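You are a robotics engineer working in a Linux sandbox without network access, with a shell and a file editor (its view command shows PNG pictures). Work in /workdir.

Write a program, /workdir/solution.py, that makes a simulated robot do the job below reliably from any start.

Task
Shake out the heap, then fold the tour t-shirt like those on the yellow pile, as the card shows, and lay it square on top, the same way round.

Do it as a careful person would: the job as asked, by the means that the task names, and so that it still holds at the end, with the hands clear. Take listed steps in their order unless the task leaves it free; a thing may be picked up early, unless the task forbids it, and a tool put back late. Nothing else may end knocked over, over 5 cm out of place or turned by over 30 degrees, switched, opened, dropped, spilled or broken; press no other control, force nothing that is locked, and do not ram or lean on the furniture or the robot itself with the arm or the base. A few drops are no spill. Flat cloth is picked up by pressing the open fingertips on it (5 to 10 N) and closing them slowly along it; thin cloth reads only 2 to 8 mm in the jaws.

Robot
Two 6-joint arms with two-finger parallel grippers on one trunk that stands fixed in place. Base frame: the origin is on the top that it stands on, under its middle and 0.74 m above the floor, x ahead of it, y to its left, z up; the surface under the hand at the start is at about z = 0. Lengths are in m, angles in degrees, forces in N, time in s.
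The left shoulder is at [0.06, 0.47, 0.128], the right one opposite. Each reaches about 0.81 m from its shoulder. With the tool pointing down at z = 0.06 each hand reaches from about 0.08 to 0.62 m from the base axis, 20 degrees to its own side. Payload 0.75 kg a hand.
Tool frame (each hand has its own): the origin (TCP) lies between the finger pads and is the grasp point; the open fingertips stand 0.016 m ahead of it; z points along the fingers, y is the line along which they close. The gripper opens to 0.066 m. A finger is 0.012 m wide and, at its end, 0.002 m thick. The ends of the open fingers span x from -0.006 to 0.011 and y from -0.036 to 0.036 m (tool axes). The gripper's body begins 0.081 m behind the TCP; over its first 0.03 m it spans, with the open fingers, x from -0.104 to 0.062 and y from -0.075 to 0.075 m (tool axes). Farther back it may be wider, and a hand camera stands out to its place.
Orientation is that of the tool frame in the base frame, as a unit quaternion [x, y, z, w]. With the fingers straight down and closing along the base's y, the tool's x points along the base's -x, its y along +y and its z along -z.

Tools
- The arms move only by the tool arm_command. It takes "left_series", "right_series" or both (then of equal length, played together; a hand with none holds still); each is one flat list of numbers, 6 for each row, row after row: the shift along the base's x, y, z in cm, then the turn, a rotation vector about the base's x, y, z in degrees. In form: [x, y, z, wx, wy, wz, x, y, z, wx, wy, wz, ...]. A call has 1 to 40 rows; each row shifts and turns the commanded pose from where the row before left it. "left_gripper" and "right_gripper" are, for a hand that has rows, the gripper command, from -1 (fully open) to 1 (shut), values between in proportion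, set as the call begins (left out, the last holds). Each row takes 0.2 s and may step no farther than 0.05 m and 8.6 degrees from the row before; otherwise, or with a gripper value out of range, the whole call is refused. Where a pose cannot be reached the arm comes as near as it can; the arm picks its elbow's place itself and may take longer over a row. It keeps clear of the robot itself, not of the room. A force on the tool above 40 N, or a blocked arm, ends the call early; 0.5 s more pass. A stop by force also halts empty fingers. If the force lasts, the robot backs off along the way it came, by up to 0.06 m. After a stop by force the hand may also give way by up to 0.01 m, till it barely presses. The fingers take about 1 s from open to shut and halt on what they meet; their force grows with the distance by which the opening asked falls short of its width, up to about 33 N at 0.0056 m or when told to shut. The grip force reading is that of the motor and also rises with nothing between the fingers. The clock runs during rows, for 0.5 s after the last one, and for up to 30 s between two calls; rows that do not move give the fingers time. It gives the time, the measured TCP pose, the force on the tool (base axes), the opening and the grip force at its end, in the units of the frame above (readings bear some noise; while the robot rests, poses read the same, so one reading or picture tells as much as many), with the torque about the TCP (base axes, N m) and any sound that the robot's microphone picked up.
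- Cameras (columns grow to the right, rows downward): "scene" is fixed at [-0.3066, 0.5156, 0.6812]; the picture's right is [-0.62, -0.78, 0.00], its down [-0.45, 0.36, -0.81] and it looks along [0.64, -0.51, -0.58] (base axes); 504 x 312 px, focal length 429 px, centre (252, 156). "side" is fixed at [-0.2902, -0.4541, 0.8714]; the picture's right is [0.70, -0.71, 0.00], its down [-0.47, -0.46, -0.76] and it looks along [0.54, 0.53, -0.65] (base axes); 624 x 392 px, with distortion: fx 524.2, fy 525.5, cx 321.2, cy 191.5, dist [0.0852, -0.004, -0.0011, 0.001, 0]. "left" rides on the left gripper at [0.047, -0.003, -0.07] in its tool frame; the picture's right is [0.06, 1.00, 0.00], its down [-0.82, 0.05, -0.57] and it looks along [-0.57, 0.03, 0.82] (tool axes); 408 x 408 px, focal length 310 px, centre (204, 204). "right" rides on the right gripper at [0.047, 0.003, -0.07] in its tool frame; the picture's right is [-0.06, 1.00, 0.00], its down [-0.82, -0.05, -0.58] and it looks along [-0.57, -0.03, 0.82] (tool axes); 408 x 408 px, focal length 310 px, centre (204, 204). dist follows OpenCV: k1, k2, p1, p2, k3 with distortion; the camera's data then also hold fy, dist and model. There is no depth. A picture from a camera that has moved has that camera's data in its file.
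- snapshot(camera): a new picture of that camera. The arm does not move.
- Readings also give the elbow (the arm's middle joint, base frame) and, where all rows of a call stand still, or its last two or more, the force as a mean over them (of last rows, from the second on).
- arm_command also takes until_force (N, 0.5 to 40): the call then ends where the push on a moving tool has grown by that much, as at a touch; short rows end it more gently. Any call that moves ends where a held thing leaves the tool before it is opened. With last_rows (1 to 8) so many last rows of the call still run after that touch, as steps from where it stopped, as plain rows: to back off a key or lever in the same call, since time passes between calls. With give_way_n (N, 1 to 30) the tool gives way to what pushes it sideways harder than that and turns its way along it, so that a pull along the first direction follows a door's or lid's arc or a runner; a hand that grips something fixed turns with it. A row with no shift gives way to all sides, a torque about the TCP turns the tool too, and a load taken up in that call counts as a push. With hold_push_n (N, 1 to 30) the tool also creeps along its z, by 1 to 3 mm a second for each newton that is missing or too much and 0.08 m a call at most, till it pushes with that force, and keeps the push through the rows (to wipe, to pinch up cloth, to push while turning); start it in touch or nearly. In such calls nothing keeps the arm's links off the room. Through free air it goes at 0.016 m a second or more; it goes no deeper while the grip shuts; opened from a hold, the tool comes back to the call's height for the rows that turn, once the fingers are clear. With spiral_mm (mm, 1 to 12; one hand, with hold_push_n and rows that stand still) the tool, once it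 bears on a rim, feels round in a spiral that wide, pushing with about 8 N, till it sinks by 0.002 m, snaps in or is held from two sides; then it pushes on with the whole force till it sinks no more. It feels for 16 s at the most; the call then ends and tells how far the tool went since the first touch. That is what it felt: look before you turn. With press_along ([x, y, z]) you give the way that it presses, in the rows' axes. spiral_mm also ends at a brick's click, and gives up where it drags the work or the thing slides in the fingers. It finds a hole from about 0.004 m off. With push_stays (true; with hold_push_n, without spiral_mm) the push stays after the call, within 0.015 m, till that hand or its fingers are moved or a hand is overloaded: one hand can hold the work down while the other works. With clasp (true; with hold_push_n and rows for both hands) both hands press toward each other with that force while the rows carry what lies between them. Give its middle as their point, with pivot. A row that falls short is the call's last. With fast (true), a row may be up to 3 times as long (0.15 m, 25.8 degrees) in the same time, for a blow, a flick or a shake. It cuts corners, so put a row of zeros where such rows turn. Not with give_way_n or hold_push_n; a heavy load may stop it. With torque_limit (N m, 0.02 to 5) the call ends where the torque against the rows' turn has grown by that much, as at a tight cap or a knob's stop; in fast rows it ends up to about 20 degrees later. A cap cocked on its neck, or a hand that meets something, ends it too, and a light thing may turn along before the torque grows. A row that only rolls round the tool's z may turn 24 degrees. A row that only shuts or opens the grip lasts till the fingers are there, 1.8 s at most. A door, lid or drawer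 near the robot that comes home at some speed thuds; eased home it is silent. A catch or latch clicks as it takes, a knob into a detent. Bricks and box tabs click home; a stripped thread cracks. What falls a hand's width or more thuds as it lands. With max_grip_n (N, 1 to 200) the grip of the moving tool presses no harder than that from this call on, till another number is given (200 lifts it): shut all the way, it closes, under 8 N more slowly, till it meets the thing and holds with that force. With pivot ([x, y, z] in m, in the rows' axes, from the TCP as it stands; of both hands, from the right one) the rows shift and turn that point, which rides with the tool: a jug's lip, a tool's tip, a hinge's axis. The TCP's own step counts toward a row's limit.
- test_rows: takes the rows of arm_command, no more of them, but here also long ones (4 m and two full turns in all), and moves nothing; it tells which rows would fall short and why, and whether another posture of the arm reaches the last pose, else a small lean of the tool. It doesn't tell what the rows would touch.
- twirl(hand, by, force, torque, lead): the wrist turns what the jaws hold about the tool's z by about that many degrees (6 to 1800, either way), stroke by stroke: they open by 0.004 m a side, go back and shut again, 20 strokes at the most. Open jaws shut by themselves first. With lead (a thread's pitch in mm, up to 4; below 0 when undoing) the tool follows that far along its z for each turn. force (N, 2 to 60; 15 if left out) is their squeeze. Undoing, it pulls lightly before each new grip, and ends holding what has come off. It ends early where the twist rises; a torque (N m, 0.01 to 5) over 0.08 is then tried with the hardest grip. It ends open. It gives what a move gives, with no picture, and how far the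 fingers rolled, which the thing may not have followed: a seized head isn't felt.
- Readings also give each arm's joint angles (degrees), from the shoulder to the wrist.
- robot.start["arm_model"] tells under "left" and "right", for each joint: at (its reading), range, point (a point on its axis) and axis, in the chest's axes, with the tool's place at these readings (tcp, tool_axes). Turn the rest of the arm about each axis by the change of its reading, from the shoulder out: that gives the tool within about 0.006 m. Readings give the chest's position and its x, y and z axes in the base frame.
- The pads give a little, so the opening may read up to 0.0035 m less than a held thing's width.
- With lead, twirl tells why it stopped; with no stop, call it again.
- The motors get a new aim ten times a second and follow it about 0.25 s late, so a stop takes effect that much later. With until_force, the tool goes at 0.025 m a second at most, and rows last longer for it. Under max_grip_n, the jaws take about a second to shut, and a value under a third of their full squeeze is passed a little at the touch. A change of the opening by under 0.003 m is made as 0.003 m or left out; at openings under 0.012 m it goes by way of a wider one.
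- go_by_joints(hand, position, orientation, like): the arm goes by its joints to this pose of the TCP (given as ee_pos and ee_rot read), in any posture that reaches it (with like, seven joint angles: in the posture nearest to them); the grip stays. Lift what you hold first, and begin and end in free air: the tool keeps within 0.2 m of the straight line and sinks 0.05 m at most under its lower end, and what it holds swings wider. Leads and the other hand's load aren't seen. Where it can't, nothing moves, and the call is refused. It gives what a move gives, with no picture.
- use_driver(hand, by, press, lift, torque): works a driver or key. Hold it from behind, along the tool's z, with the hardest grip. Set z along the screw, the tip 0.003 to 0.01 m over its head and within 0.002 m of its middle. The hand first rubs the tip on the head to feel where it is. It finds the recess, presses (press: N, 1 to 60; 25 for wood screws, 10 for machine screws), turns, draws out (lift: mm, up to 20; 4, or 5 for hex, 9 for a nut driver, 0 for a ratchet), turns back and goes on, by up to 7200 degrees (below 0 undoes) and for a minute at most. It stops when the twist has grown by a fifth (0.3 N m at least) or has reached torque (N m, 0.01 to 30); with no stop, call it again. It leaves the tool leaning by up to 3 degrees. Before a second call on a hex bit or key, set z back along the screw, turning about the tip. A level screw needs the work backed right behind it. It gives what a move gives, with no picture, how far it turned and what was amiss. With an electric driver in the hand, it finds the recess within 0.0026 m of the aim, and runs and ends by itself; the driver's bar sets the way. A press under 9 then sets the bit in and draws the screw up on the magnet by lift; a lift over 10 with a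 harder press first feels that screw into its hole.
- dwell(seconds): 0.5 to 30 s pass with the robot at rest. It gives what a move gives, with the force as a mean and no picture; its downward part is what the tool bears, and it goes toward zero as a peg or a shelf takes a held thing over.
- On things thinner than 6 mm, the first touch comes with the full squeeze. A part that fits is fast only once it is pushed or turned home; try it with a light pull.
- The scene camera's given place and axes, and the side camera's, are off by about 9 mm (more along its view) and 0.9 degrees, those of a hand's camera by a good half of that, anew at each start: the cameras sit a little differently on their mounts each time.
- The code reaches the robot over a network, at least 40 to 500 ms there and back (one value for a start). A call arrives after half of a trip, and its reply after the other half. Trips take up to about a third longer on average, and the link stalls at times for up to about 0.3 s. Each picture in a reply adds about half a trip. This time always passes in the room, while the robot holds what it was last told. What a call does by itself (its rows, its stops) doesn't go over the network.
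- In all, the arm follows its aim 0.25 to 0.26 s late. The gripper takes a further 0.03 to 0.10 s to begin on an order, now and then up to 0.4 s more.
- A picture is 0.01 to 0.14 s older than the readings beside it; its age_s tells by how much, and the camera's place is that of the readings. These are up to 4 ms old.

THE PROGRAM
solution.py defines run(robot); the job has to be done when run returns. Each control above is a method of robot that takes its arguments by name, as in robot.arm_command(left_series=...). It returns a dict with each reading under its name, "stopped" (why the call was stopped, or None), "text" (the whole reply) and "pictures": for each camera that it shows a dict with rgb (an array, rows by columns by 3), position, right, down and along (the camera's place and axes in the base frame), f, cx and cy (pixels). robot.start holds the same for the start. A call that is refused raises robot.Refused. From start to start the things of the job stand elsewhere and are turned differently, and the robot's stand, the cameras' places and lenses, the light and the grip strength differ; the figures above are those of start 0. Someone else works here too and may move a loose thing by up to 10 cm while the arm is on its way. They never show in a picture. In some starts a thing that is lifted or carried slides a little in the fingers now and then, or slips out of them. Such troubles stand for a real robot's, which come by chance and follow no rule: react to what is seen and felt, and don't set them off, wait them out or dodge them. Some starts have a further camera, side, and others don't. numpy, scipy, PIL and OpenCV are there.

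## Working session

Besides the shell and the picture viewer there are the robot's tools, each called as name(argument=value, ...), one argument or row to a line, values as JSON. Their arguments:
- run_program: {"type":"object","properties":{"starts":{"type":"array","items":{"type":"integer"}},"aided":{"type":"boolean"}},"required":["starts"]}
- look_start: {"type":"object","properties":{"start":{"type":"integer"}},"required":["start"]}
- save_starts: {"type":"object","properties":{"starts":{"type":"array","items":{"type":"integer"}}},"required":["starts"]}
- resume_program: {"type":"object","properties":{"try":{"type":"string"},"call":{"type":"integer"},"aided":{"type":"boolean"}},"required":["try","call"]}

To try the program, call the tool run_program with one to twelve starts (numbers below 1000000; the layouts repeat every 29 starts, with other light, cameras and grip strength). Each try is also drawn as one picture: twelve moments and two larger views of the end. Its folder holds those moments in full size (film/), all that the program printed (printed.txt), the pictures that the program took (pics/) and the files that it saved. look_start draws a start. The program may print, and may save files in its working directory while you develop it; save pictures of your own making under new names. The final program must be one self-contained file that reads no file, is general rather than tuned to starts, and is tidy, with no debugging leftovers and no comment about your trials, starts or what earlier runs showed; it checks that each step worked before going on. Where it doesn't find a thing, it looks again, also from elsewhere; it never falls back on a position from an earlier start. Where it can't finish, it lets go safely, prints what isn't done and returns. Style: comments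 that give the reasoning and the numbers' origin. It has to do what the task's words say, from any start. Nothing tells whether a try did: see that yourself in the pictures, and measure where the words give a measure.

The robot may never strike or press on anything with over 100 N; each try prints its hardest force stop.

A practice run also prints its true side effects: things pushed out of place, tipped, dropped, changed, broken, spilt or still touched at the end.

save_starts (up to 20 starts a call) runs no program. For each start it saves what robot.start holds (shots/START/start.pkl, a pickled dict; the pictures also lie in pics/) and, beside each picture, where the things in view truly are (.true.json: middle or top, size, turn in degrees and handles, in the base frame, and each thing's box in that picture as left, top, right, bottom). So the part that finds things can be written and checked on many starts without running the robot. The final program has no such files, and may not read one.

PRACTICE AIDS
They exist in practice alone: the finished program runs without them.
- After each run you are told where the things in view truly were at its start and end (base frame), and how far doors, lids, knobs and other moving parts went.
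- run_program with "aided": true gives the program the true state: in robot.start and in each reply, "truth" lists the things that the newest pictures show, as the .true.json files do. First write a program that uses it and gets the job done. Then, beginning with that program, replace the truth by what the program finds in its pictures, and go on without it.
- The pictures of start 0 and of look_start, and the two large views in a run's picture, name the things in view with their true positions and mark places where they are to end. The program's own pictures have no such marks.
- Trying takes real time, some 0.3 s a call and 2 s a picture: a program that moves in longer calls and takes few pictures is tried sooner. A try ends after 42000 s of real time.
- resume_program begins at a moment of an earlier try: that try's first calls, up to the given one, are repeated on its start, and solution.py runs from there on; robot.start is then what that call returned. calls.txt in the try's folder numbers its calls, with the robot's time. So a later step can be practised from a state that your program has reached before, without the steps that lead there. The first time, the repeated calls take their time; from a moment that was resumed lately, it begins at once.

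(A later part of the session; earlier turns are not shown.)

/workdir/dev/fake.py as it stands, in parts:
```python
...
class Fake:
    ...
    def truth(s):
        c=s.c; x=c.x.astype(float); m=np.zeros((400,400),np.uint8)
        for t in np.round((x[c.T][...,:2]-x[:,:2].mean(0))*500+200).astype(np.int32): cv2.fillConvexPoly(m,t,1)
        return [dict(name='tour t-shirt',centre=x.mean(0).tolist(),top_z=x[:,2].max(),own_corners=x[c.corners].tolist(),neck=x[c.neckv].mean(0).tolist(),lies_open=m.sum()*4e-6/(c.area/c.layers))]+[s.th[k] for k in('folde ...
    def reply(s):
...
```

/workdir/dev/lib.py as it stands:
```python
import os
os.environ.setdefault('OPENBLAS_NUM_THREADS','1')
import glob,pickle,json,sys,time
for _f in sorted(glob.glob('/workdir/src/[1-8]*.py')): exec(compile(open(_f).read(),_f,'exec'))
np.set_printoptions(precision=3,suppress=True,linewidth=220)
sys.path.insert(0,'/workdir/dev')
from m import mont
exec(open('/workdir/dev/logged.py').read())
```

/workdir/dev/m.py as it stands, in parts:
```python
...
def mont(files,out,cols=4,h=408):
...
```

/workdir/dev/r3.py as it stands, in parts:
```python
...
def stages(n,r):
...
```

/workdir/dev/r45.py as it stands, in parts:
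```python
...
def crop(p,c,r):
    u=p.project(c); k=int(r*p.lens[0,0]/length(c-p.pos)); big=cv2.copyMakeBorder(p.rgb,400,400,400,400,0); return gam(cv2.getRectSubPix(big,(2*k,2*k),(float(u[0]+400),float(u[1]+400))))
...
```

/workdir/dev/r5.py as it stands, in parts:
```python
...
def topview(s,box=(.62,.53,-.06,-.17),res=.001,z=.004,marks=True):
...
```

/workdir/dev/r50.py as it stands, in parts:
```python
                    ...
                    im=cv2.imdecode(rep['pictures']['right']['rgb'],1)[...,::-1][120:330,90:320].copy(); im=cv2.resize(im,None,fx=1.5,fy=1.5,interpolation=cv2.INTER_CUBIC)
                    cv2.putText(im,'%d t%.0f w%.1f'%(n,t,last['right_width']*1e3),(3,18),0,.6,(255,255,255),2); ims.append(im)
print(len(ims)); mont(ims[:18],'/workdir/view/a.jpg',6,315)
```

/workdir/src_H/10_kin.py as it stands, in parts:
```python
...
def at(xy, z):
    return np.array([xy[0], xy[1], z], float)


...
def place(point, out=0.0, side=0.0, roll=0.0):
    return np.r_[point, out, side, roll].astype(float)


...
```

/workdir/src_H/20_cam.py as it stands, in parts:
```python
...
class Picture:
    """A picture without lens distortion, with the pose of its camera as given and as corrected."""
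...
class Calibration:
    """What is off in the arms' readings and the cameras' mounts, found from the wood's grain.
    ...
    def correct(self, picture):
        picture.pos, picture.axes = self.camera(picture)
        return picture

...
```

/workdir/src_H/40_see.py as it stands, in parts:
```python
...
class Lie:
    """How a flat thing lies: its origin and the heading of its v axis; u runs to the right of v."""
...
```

View /workdir/view/a.jpg

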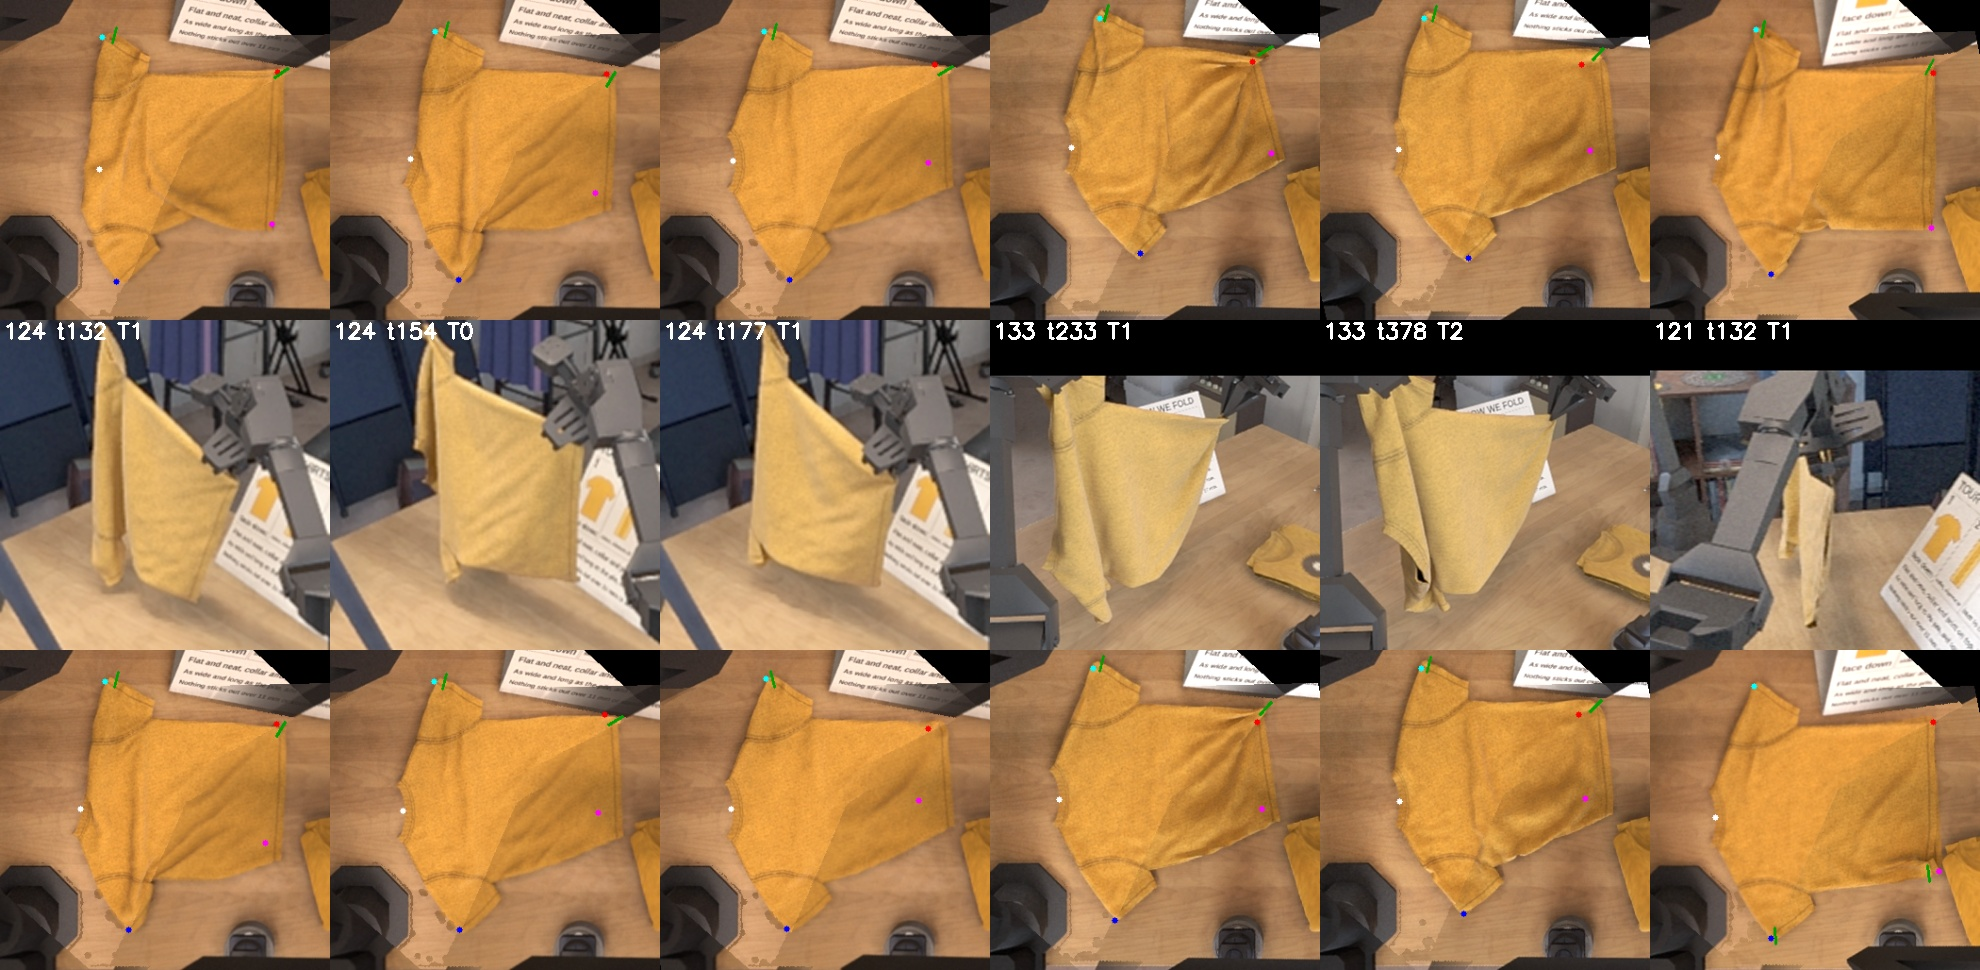

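```bash
cd /workdir/dev; cat > r64.py <<'E'
from r45 import *
ims=[]
for r,n,t0 in eval(sys.argv[1]):
    s=[s for s in stages(n,r) if s['stage']=='spread' and 'rep' in s and s['t']>t0][0]
    im,q=topview(s,box=(.53,.12,.05,-.12),res=.0006); im=cv2.createCLAHE(2.5,(3,6)).apply(im[...,1])[...,None].repeat(3,2)
    for i,c in enumerate(s['tr']['own_corners'][:2]): cv2.circle(im,q(c),5,(0,0,255),2); cv2.putText(im,'z%.0f'%(c[2]*1e3),(q(c)[0]-60,q(c)[1]),0,.6,(0,0,255),2)
    cv2.putText(im,'%d t%.0f'%(n,s['t']),(3,18),0,.7,(255,255,255),2); ims.append(im)
cv2.imwrite('/workdir/view/a.jpg',np.hstack(ims))
E
python3 r64.py "[('025',124,130),('025',124,155),('025',124,180),('025',133,380),('025',127,118)]"; grep -n -i "post\|foot" cloth.py fake.py | head
```

```text
fake.py:63:                if i: s.note(h+' post',r+.025-segdist(a,b,np.zeros(3),UP)); s.note(h+' table',r-min(a[2],b[2]))
```

View /workdir/view/a.jpg

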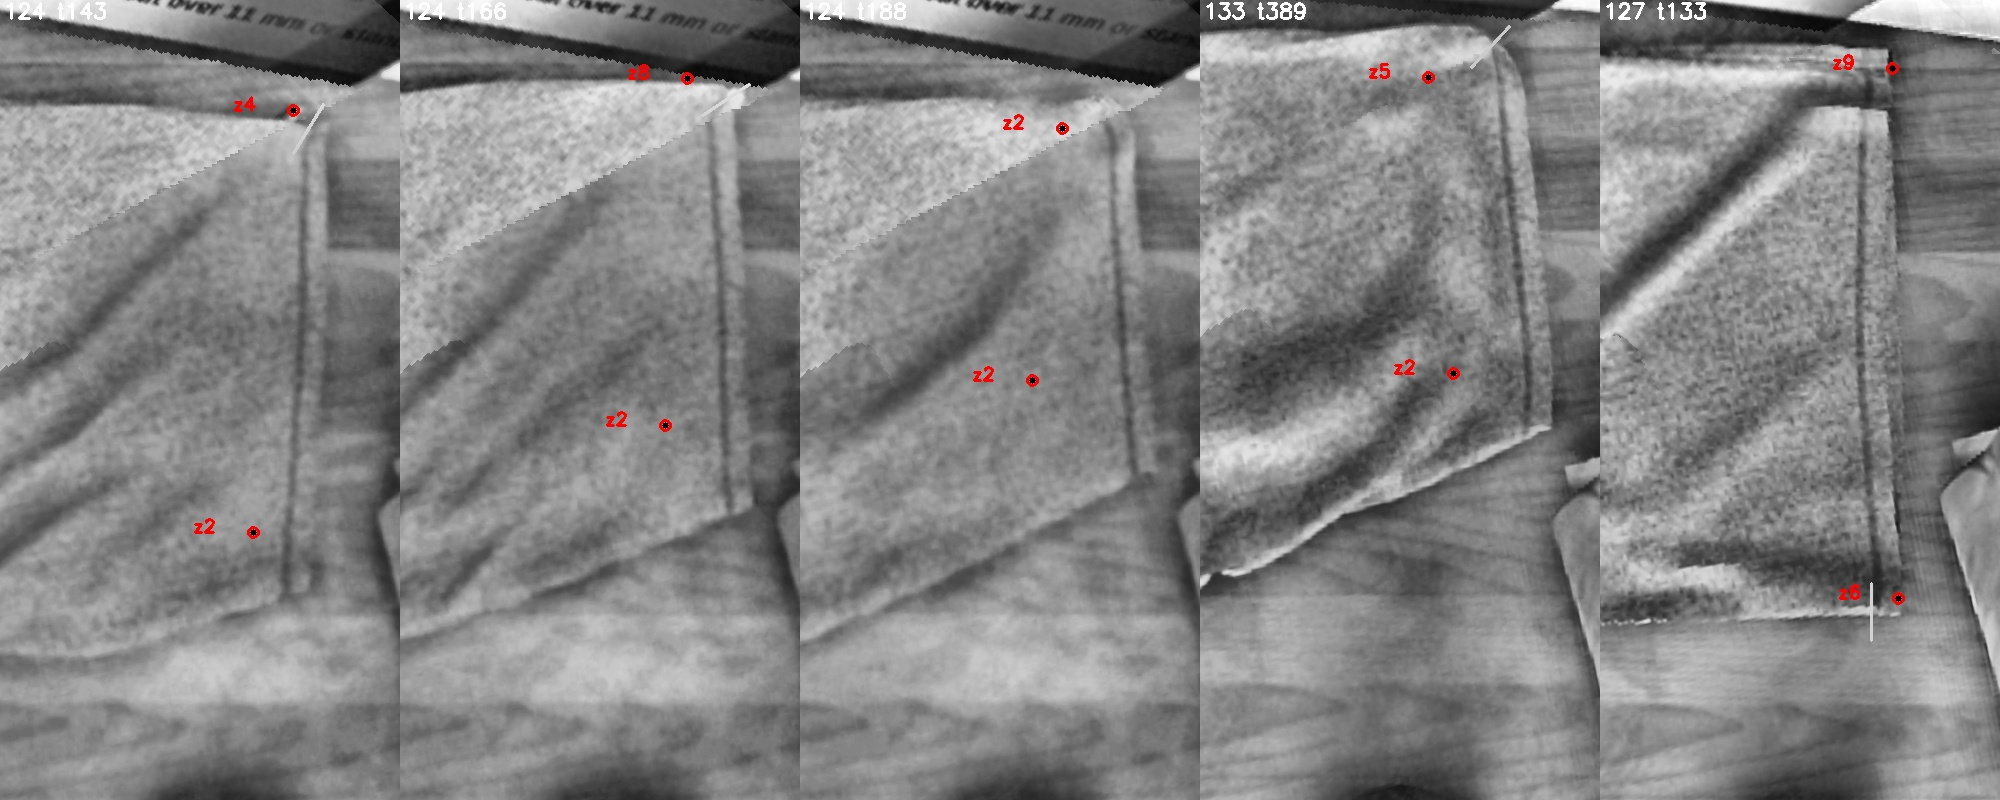

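```bash
cd /workdir/dev; cat > r65.py <<'E'
from r45 import *
ims=[]
for n in(127,134,121):
    G=L(n,'025'); P=[]
    for k,t,w,a,rep in G:
        if k=='note' and a[0]=='cal': C=Calibration(rep['errors']); C.errors=rep['errors']
        if k=='note' and a[0]=='pile': pl=rep
        if k=='snapshot' and a['camera']=='right': P.append(rep['pictures']['right'])
        if k=='note' and a[0]=='look' and a[1]=='laid':
            l=Lie(pl['origin'],pl['way'])
            for p in (P[-3],P[-2]): ims.append(cv2.resize(crop(C.correct(Picture('right',p)),at(l.place((0,.08)),.065),.09),(480,480),interpolation=cv2.INTER_CUBIC))
            break
G=L(133,'025')
for k,t,w,a,rep in G:
    if k=='note' and a[0]=='cal': C=Calibration(rep['errors']); C.errors=rep['errors']
    if k=='snapshot' and a['camera']=='scene': pic=rep['pictures']['scene']
    if k=='note' and a[0]=='hung' and 350<t<400: ims.append(cv2.resize(crop(C.correct(Picture('scene',pic)),np.array([.32,.17,.2]),.2),(480,480),interpolation=cv2.INTER_CUBIC))
mont(ims[:8],'/workdir/view/a.jpg',4,480)
E
python3 r65.py; cat cloth.py
```

```text
"""Stand-in two-layer shirt (PBD, small steps)."""
import numpy as np, cv2
from scipy.spatial import Delaunay
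from jit import *
# half pattern: u across, v from hem
PAT=dict(W=.168,L=.472,pit=.285,low=(.218,.272),tip=(.271,.365),sh=(.165,.437),neck=.063,front=.05,back=.015,print_v=.318)
def inpoly(P,pts):
    c=P.astype(np.float32)*1000
    return np.array([cv2.pointPolygonTest(c,(float(x*1000),float(y*1000)),True) for x,y in pts])/1000
def make_mesh(p=PAT,s=.018,layers=2):
    def seg(*k,ends=True):
        o=[]
        for a,b in zip(k,k[1:]):
            a,b=np.array(a),np.array(b); n=max(1,round(np.linalg.norm(b-a)/s)); o+=[a+(b-a)*i/n for i in range(n)]
        o.append(np.array(k[-1])); return np.array(o if ends else o[1:-1])
    m=lambda a:a[::-1]*[-1,1]
    side=seg((p['W'],0),(p['W'],p['pit']),p['low']); cuff=seg(p['low'],p['tip'],ends=False); top=seg(p['tip'],p['sh'],(p['neck'],p['L'])); hem=seg((-p['W'],0),(p['W'],0),ends=False)
    uv=[];face=[];idx={};T=[];TF=[]
    for f,dep in ((1,p['front']),(-1,p['back'])) if layers==2 else ((1,p['back']),):
        n=round((2*p['neck']+dep)/s); t=np.pi*np.arange(1,n)/n
        neck=np.c_[p['neck']*np.cos(t),p['L']-dep*np.sin(t)] if f>0 else np.c_[np.linspace(1,-1,n+1)[1:-1]*p['neck'],p['L']-dep*np.sin(t)]
        parts=[(side,0),(cuff,f),(top,0),(neck,f),(m(top),0),(m(cuff),f),(m(side),0),(hem,f)]
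        B=np.vstack([a for a,_ in parts]); fb=np.concatenate([[k]*len(a) for a,k in parts])
        g=np.array([((i+.5*(j%2))*s,j*s*.866) for j in range(1,40) for i in range(-20,20)]); g=g[inpoly(B,g)>.55*s]
        P=np.vstack([B,g]); ff=np.r_[fb,[f]*len(g)]
        for it in range(8):
            tri=Delaunay(P).simplices; tri=tri[inpoly(B,P[tri].mean(1))>1e-4]
            if it<7:
                S=np.zeros_like(P);C=np.zeros(len(P))
                for k in range(3): np.add.at(S,tri[:,k],P[tri].mean(1)); np.add.at(C,tri[:,k],1)
                P[len(B):]=(S/C[:,None])[len(B):]
        a,b=P[tri[:,1]]-P[tri[:,0]],P[tri[:,2]]-P[tri[:,0]]; fl=(a[:,0]*b[:,1]-a[:,1]*b[:,0])*f<0; tri[fl]=tri[fl][:,::-1]
        ids=[]
        for q,k in zip(P,ff):
            key=(round(q[0],5),round(q[1],5),k)
            if key not in idx: idx[key]=len(uv); uv.append(q); face.append(k)
            ids.append(idx[key])
        T.append(np.array(ids)[tri]); TF+=[f]*len(tri)
    return np.array(uv),np.array(face),np.vstack(T),np.array(TF)
class Cloth:
    DT=1/1500; SUB=6
    def __init__(s,pat=PAT,c=.016,mu=.5,mut=.5,drag=1.5,h=.003,res=.015,layers=1):
        s.pat=pat; uv,face,T,TF=make_mesh(pat,res,layers); s.layers=layers; s.uv,s.face,s.T,s.TF=uv,face,T,TF; N=s.N=len(uv); s.h=h
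        E={}
        for t,f in zip(T,TF):
            for k in range(3): E.setdefault((min(t[k],t[k-1]),max(t[k],t[k-1])),[]).append((t[k-2],f))
        Q=np.zeros((N,N)); cr=lambda a,b:abs(a[0]*b[1]-a[1]*b[0]); cot=lambda a,b:a@b/cr(a,b)
        for (a,b),o in E.items():
            if len(o)==2 and o[0][1]==o[1][1]:
                cc,d=o[0][0],o[1][0]; e0,e1,e2,e3,e4=uv[b]-uv[a],uv[cc]-uv[a],uv[d]-uv[a],uv[cc]-uv[b],uv[d]-uv[b]
                c1,c2,c3,c4=cot(e0,e1),cot(e0,e2),cot(-e0,e3),cot(-e0,e4); K=np.array([c3+c4,c1+c2,-c1-c3,-c2-c4]); ix=[a,b,cc,d]
                Q[np.ix_(ix,ix)]+=np.outer(K,K)/((cr(e0,e1)+cr(e0,e2))/2)
        s.area=sum(cr(uv[t[1]]-uv[t[0]],uv[t[2]]-uv[t[0]])/2 for t in T); Q/=s.area/N
        qi,qj=np.nonzero(abs(Q)>1e-6); QP=arr(np.searchsorted(qi,np.arange(N+1))); QJ=arr(qj*3); QV=arr(Q[qi,qj])
        ed=np.array(list(E)); col=np.zeros(len(ed),int); used=[set() for _ in range(N)]
        for k,(a,b) in enumerate(ed):
            col[k]=min(set(range(30))-used[a]-used[b]); used[a].add(col[k]); used[b].add(col[k])
        ed=s.ed=ed[np.argsort(col,kind='stable')]; NE=len(ed); EA,EB=arr(ed[:,0]*3),arr(ed[:,1]*3); s.el=np.linalg.norm(uv[ed[:,0]]-uv[ed[:,1]],axis=1); EL=arr(s.el)
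        X,P,V,A,NR,N0=[Arr((N,3)) for _ in range(6)]; TS=arr(np.repeat(TF*1.,3)); s.X,s.V=X,V; UV=arr(np.c_[uv,face*1.]); TT=arr(T*3); NT=len(T)
        MC=30000; CI=Arr((MC,4),'i'); CF=Arr((MC,10)); NC=s.NC=Arr(6,'i'); EP=Arr(300000,'i'); EM=Arr((NE,3)); EN=Arr(NE,'i'); H=Arr(1<<15,'i'); NX=Arr(N*3,'i'); ST=Arr(N*3,'i')
        PI=s.PI=Arr((200,4),'i'); PF=s.PF=Arr((200,12)); OB=s.OB=Arr((24,8)); BOX=s.BOX=Arr(8); PR=s.PR=arr(np.array([9.81*c**3,mu,mut,drag,.03,0.]))
        GH=s.GH=Arr((N,3)); OI=Arr(N*6,'i'); OF=Arr((N*6,8)); dt=s.DT; TB=dt*s.SUB; cell=.02
        cl=lambda x:toint((x+2.)*(1/cell))
        def pairs():
            ce=lambda x:toint((x+2.)*(1/(res+.006))); n=ivar(0)
            with For(0,1<<15) as i: H[i]=-1
            with For(0,NE) as e:
                ia,ib=EA[e],EB[e]; x=(X.v(ia)+X.v(ib))*.5; EM.sv(e*3,x); c0=[ce(x[k]) for k in range(3)]
                with For(c0[0]-1,c0[0]+2) as i:
                  with For(c0[1]-1,c0[1]+2) as j:
                    kxy=(i&31)*1024+(j&31)*32
                    with For(c0[2]-1,c0[2]+2) as z:
                      nx=ivar(H[kxy+(z&31)])
                      with For(0,999) as it:
                        with If(nx<0): it.set(999)
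                        skip(nx<0); p=ivar(nx); nx.set(EN[p]); r=EM.v(p*3)-x; skip(r.dot(r)>(res+.003)**2); ic,id_=EA[p],EB[p]
                        skip((ia==ic)|(ia==id_)|(ib==ic)|(ib==id_)|(n>149990)); EP[n*2]=e; EP[n*2,1]=p; n.set(n+1)
                k=(c0[0]&31)*1024+(c0[1]&31)*32+(c0[2]&31); EN[e]=H[k]; H[k]=e
            NC[4]=n
        def broad():
            with For(0,1<<15) as i: H[i]=-1
            with For(0,N*3,3) as i:
                x=X.v(i); k=(cl(x[0])&31)*1024+(cl(x[1])&31)*32+(cl(x[2])&31); NX[i]=H[k]; H[k]=i; NR.sv(i,Vec(0,0,0))
            n=ivar(0)
            with For(0,NT*3,3) as t:
                ia,ib,ic=TT[t],TT[t,1],TT[t,2]; a,b,c_=X.v(ia),X.v(ib),X.v(ic); e1,e2=b-a,c_-a; nn=e1.cross(e2); i2=1/(nn.dot(nn)+1e-16); nu=nn*sqrt(i2)
                for j in(ia,ib,ic): NR.sv(j,NR.v(j)+nu)
                g1=e2.cross(nn)*i2; g2=nn.cross(e1)*i2; vt=(V.v(ia)+V.v(ib)+V.v(ic))*(1/3); mg=h+.002+fmin(sqrt(vt.dot(vt))*TB,.005)
                lo=[cl(fmin(fmin(a[k],b[k]),c_[k])-mg) for k in range(3)]; hi=[cl(fmax(fmax(a[k],b[k]),c_[k])+mg)+1 for k in range(3)]
                skip((hi[0]-lo[0]>6)|(hi[1]-lo[1]>6)|(hi[2]-lo[2]>6))
                with For(lo[0],hi[0]) as x:
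                  with For(lo[1],hi[1]) as y:
                    kxy=(x&31)*1024+(y&31)*32
                    with For(lo[2],hi[2]) as z:
                      nx=ivar(H[kxy+(z&31)])
                      with For(0,999) as it:
                        with If(nx<0): it.set(999)
                        skip(nx<0); p=ivar(nx); nx.set(NX[p]); r=X.v(p)-a; u=r.dot(g1); v=r.dot(g2); w=1-u-v; d=r.dot(nu)
                        skip(fmin(fmin(fmin(u,v),w)+.12,mg-fabs(d))<0); skip((p==ia)|(p==ib)|(p==ic)|(n>=MC))
                        u=fmax(u,0);v=fmax(v,0);w=fmax(w,0); k=1/(u+v+w); u=u*k;v=v*k;w=w*k
                        q=r-e1*u-e2*v; ql=sqrt(q.dot(q))+1e-9; skip(ql>mg)
                        q=q*(1/ql); o=n*4; CI[o]=p;CI[o,1]=ia;CI[o,2]=ib;CI[o,3]=ic; o=n*10; CF.sv(o,q); CF[o,3]=1.; CF.sv(o,Vec(-w,-u,-v),4); CF[o,7]=1/(1+u*u+v*v+w*w)
                        CF[o,8]=h; n.set(n+1)
            with For(0,NC[4]*2,2) as e:
                e1,e2=EP[e],EP[e,1]; ia,ib,ic,id_=EA[e1],EB[e1],EA[e2],EB[e2]; a,c_=X.v(ia),X.v(ic); d1,d2,r=X.v(ib)-a,X.v(id_)-c_,a-c_
                aa,bb,ee,cc,ff=d1.dot(d1),d1.dot(d2),d2.dot(d2),d1.dot(r),d2.dot(r); den=1/(aa*ee-bb*bb+1e-12); u=(bb*ff-cc*ee)*den; v=(aa*ff-bb*cc)*den
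                skip(fmin(fmin(u,1-u),fmin(v,1-v))<-.05); q=r+d1*u-d2*v; ql=sqrt(q.dot(q))+1e-9; skip((ql>h+.003)|(n>=MC))
                o=n*4; CI[o]=ia;CI[o,1]=ib;CI[o,2]=ic;CI[o,3]=id_; o=n*10; CF.sv(o,q*(1/ql)); CF[o,3]=1-u; CF.sv(o,Vec(u,v-1,-v),4); CF[o,7]=1/(2-2*u*(1-u)-2*v*(1-v)); CF[o,8]=h*.8; n.set(n+1)
            NC[0]=n; m=ivar(0)
            with For(0,N*3,3) as i:
                x=X.v(i); v=V.v(i); nr=NR.v(i); nr=nr*(1/sqrt(nr.dot(nr)+1e-6)); N0.sv(i,nr); vn=v.dot(nr); A.sv(i,nr*(vn*(fabs(vn)+.1)*PR[3]*-1.)+Vec(0,0,-9.81)-v*.3)
                def add(nv,dist,mu_):
                    with If((dist<.012)&(m<N*6)):
                        OI[m]=i; o=m*8; OF.sv(o,nv); OF[o,3]=x.dot(nv)-fmax(dist,-.001); OF[o,4]=mu_; m.set(m+1)
                add(Vec(0,0,1),x[2]-h/2,PR[2])
                with For(0,NC[2]*8,8) as o:
                    r=x-OB.v(o); ax=OB.v(o,3); r=r-ax*clamp(r.dot(ax)*OB[o,7],0,1); d=sqrt(r.dot(r))+1e-9; add(r*(1/d),d-OB[o,6],.3)
                rx_,ry_=x[0]-BOX[0],x[1]-BOX[1]; lu,lv=rx_*BOX[2]+ry_*BOX[3],ry_*BOX[2]-rx_*BOX[3]
                du,dv,dz=lu-clamp(lu,-BOX[4],BOX[4]),lv-clamp(lv,-BOX[5],BOX[5]),fmax(x[2]-BOX[6],1e-5); d=sqrt(du*du+dv*dv+dz*dz)
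                add(Vec(du*BOX[2]-dv*BOX[3],du*BOX[3]+dv*BOX[2],dz)*(1/d),d-.012-h/2,PR[1])
            NC[3]=m
        AB=Arr((N,3))
        def bend():
            with For(0,N) as i:
                f=Vec(0,0,0).var()
                with For(QP[i],QP[i,1]) as k: f.set(f+X.v(QJ[k])*QV[k])
                j=i*3; AB.sv(j,A.v(j)-f*PR[0])
        def sub():
            with For(0,N*3) as i:
                x=X[i]; P[i]=x; X[i]=x+(V[i]+AB[i]*dt)*dt
            with For(0,NE) as e:
                a,b=EA[e],EB[e]; xa,xb=X.v(a),X.v(b); d=xb-xa; k=1-EL[e]/sqrt(d.dot(d)+1e-12); d=d*(fmax(k,k*.15)*.5); X.sv(a,xa+d); X.sv(b,xb-d)
            with For(0,NC[1]) as e:
                o=e*4; ix=[PI[o,k] for k in range(3)]; o=e*12; w=PF.v(o); tg=PF.v(o,3)+PF.v(o,6); PF.sv(o,tg,3)
                d=(tg-X.v(ix[0])*w[0]-X.v(ix[1])*w[1]-X.v(ix[2])*w[2]); d=d*(fmin(1,.003/sqrt(d.dot(d)+1e-12))/w.dot(w))
                for k in range(3): X.sv(ix[k],X.v(ix[k])+d*w[k])
            with For(0,NC[0]) as e:
                o=e*4; ix=[CI[o,k] for k in range(4)]; o=e*10; nv=CF.v(o); w=[CF[o,3+k] for k in range(4)]; xs=[X.v(j) for j in ix]
                r=xs[0]*w[0]+xs[1]*w[1]+xs[2]*w[2]+xs[3]*w[3]; pen=CF[o,8]-r.dot(nv); skip(pen<0)
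                dv=r-(P.v(ix[0])*w[0]+P.v(ix[1])*w[1]+P.v(ix[2])*w[2]+P.v(ix[3])*w[3]); dn=dv.dot(nv); dv=dv-nv*dn
                pen=fmin(pen,fmax(-dn,0)+pen*pen*(.15/h)); d=(nv*pen-dv*fmin(1,PR[1]*pen/sqrt(dv.dot(dv)+1e-18)))*CF[o,7]
                for k in range(4): X.sv(ix[k],xs[k]+d*w[k])
            with For(0,NC[3]) as e:
                i=OI[e]; o=e*8; x=X.v(i); nv=OF.v(o); pen=OF[o,3]-x.dot(nv); skip(pen<0)
                dv=x-P.v(i); dn=dv.dot(nv); dv=dv-nv*dn; pen=fmin(pen,fmax(-dn,0)+1e-4); X.sv(i,x+nv*pen-dv*fmin(1,OF[o,4]*pen/sqrt(dv.dot(dv)+1e-18)))
            with For(0,N*3) as i: V[i]=clamp((X[i]-P[i])*(1/dt),-3,3)
        def damp():
            with For(0,NE) as e:
                a,b=EA[e],EB[e]; va,vb=V.v(a),V.v(b); d=(vb-va)*PR[4]; V.sv(a,va+d); V.sv(b,vb-d)
        kp=kernel(pairs); s.nb=0; kb,k1,k2,k3=kernel(broad),kernel(bend),kernel(sub),kernel(damp)
        def block():
            if s.nb%3==0: kp()
            kb(); s.nb+=1
            for _ in range(s.SUB//2): k1();k2();k2()
            k3()
        s.block=block; BOX.np[:]=[9,9,1,0,.1,.1,.03,0]
        near=lambda q:int(np.argmin(np.linalg.norm(uv-q,axis=1)+abs(face)))
        s.corners=[near((-pat['W'],0)),near((pat['W'],0)),near(pat['tip']),near((-pat['tip'][0],pat['tip'][1]))]; s.neckv=[near((k*pat['neck'],pat['L'])) for k in(-1,1)]
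        s.flat()
    @property
    def x(s): return s.X.np
    def flat(s,hem=(.28,-.03),phi=90,up=1):
        a=np.array([np.cos(np.radians(phi)),np.sin(np.radians(phi))]); r=np.array([a[1],-a[0]])*up
        s.x[:,:2]=hem+s.uv[:,:1]*r+s.uv[:,1:]*a; s.x[:,2]=s.h*(1.1+.55*s.face*up); s.V.np[:]=0
    def pins(s,tri,w,now,to,n):
        k=len(tri); s.NC.np[1]=k
        if k: s.PI.np[:k,:3]=s.T[tri]*3; s.PF.np[:k,:3]=w; s.PF.np[:k,3:6]=now; s.PF.np[:k,6:9]=(to-now)/(n*s.SUB)
    def run(s,n):
        for _ in range(n): s.block()
    def cast(s,a,b):
        """triangles that the segment a-b crosses: index, weights, share of the way"""
        t=s.x[s.T].astype(float); d=b-a; e1,e2=t[:,1]-t[:,0],t[:,2]-t[:,0]; p=np.cross(d,e2); det=(e1*p).sum(1)+1e-18; r=a-t[:,0]
        u=(r*p).sum(1)/det; q=np.cross(r,e1); v=q@d/det; k=(e2*q).sum(1)/det; ok=np.nonzero((u>=0)&(v>=0)&(u+v<=1)&(k>=0)&(k<=1))[0]
        return ok,np.c_[1-u-v,u,v][ok],k[ok]
    def crossings(s):
        from scipy.spatial import cKDTree
        x=s.x.astype(float); L=cKDTree(x[s.ed].mean(1)).sparse_distance_matrix(cKDTree(x[s.T].mean(1)),.02,output_type='ndarray'); e,T=s.ed[L['i']],s.T[L['j']]
        ok=~(e[:,:,None]==T[:,None]).any((1,2)); e,t=x[e[ok]],x[T[ok]]; d=e[:,1]-e[:,0]; e1,e2=t[:,1]-t[:,0],t[:,2]-t[:,0]; p=np.cross(d,e2); det=(e1*p).sum(1)+1e-18; r=e[:,0]-t[:,0]
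        u=(r*p).sum(1)/det; q=np.cross(r,e1); v=(q*d).sum(1)/det; k=(e2*q).sum(1)/det
        hit=(u>0)&(v>0)&(u+v<1)&(k>0)&(k<1); s.hit=np.r_[s.ed[L['i']][ok][hit].ravel(),T[ok][hit].ravel()]; return int(hit.sum())
def make_raster(W,H,MV=12000,MT=16000):
    VX=Arr((MV,3)); TR=Arr((MT,3),'i'); NN=Arr(4,'i'); Z=Arr(W*H); ID=Arr(W*H,'i'); BU=Arr(W*H); BV=Arr(W*H); SZ=Arr(2)
    @kernel
    def k():
        with For(0,NN[0]) as t:
            o=t*3; a,b,c=VX.v(TR[o]),VX.v(TR[o,1]),VX.v(TR[o,2]); skip(fmin(fmin(a[2],b[2]),c[2])<=0)
            e1,e2=b-a,c-a; det=e1[0]*e2[1]-e1[1]*e2[0]; skip(fabs(det)<1e-6); det=1/det
            lo=[toint(clamp(fmin(fmin(a[j],b[j]),c[j])+.999,0,SZ[j])) for j in(0,1)]; hi=[toint(clamp(fmax(fmax(a[j],b[j]),c[j])+1,0,SZ[j])) for j in(0,1)]
            with For(lo[1],hi[1]) as y:
                ry=tofloat(y)-a[1]; row=y*NN[1]
                with For(lo[0],hi[0]) as x:
                    rx=tofloat(x)-a[0]; u=(rx*e2[1]-ry*e2[0])*det; v=(ry*e1[0]-rx*e1[1])*det; skip(fmin(fmin(u,v),1-u-v)<-1e-5)
                    z=a[2]+e1[2]*u+e2[2]*v; p=row+x; skip(z<Z[p]); Z[p]=z; ID[p]=t; BU[p]=u*b[2]/z; BV[p]=v*c[2]/z
    def raster(px,iz,T,w,h):
        VX.np[:len(px),:2]=px; VX.np[:len(px),2]=iz; TR.np[:len(T)]=T*3; NN.np[:2]=len(T),w; SZ.np[:]=w,h; Z.np[:w*h]=0; ID.np[:w*h]=-1; k()
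        return [a.np[:w*h].reshape(h,w).copy() for a in(ID,BU,BV,Z)]
    return raster
raster=make_raster(1300,900)
def normals(x,T):
    n=np.cross(x[T[:,1]]-x[T[:,0]],x[T[:,2]]-x[T[:,0]]); return n/(np.linalg.norm(n,axis=1,keepdims=True)+1e-12)
def quick(c,R=np.array([[0,-1,0],[-1,0,0],[0,0,-1.]]),centre=(.3,.15,0),sc=450,size=300):
    p=(c.x-centre)@R.T; ID,u,v,z=raster(p[:,:2]*sc+size/2,100-p[:,2],c.T,size,size); n=normals(c.x,c.T)@R.T
    sh=.35+.65*abs(n@np.array([.35,.35,.87])); col=np.where((c.TF>0)[:,None],[40,190,250],[90,220,170])*sh[:,None]; col[n[:,2]>0]=col[n[:,2]>0]*[3,.5,.5]
    im=np.where((ID>=0)[...,None],col[ID].clip(0,255),60).astype(np.uint8)
    for k,i in enumerate(c.corners): cv2.circle(im,tuple((p[i,:2]*sc+size/2).astype(int).tolist()),3,(0,0,255) if k<2 else (255,255,255),-1)
    return im
if __name__=='__main__':
    import time; from m import mont
    import sys; c=Cloth(**eval('dict(%s)'%sys.argv[1])); print(c.N,len(c.T),c.area); ims=[]; S=np.array([[0,-1,0],[0,0,-1],[1.,0,0]])
    def show(): ims.extend([quick(c),quick(c,S,(.3,.15,.3))]); print(c.NC.np,c.crossings(),abs(c.V.np).max(),c.x[:,2].max(),time.time()-t0)
    t0=time.time(); c.run(125); show()
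    def carry(p,way):
        tri,w,_=c.cast(np.r_[p,1],np.r_[p,-1]); now=(c.x[c.T[tri]]*w[...,None]).sum(1)
        for d,T in way:
            n=int(T*250); c.pins(tri,w,now,now+d,n); c.run(n); now=now+d
        c.NC.np[1]=0
    carry((.3,.2),[((0,0,.45),1.2),((0,0,0),1)]); show(); c.run(400); show()
    carry(c.x[c.corners[0],:2]*.93+c.x[:,:2].mean(0)*.07,[((0,0,.6),1.5)]+[((0,.1,0),.2),((0,-.1,0),.2)]*3+[((0,0,0),1)]); show(); c.run(400); show()
    c.flat(); carry((.42,0.),[((-.04,0,.03),.5),((-.04,0,-.025),.5)]); c.run(200); show()
    mont(ims,'/workdir/view/a.jpg',4,300)
```

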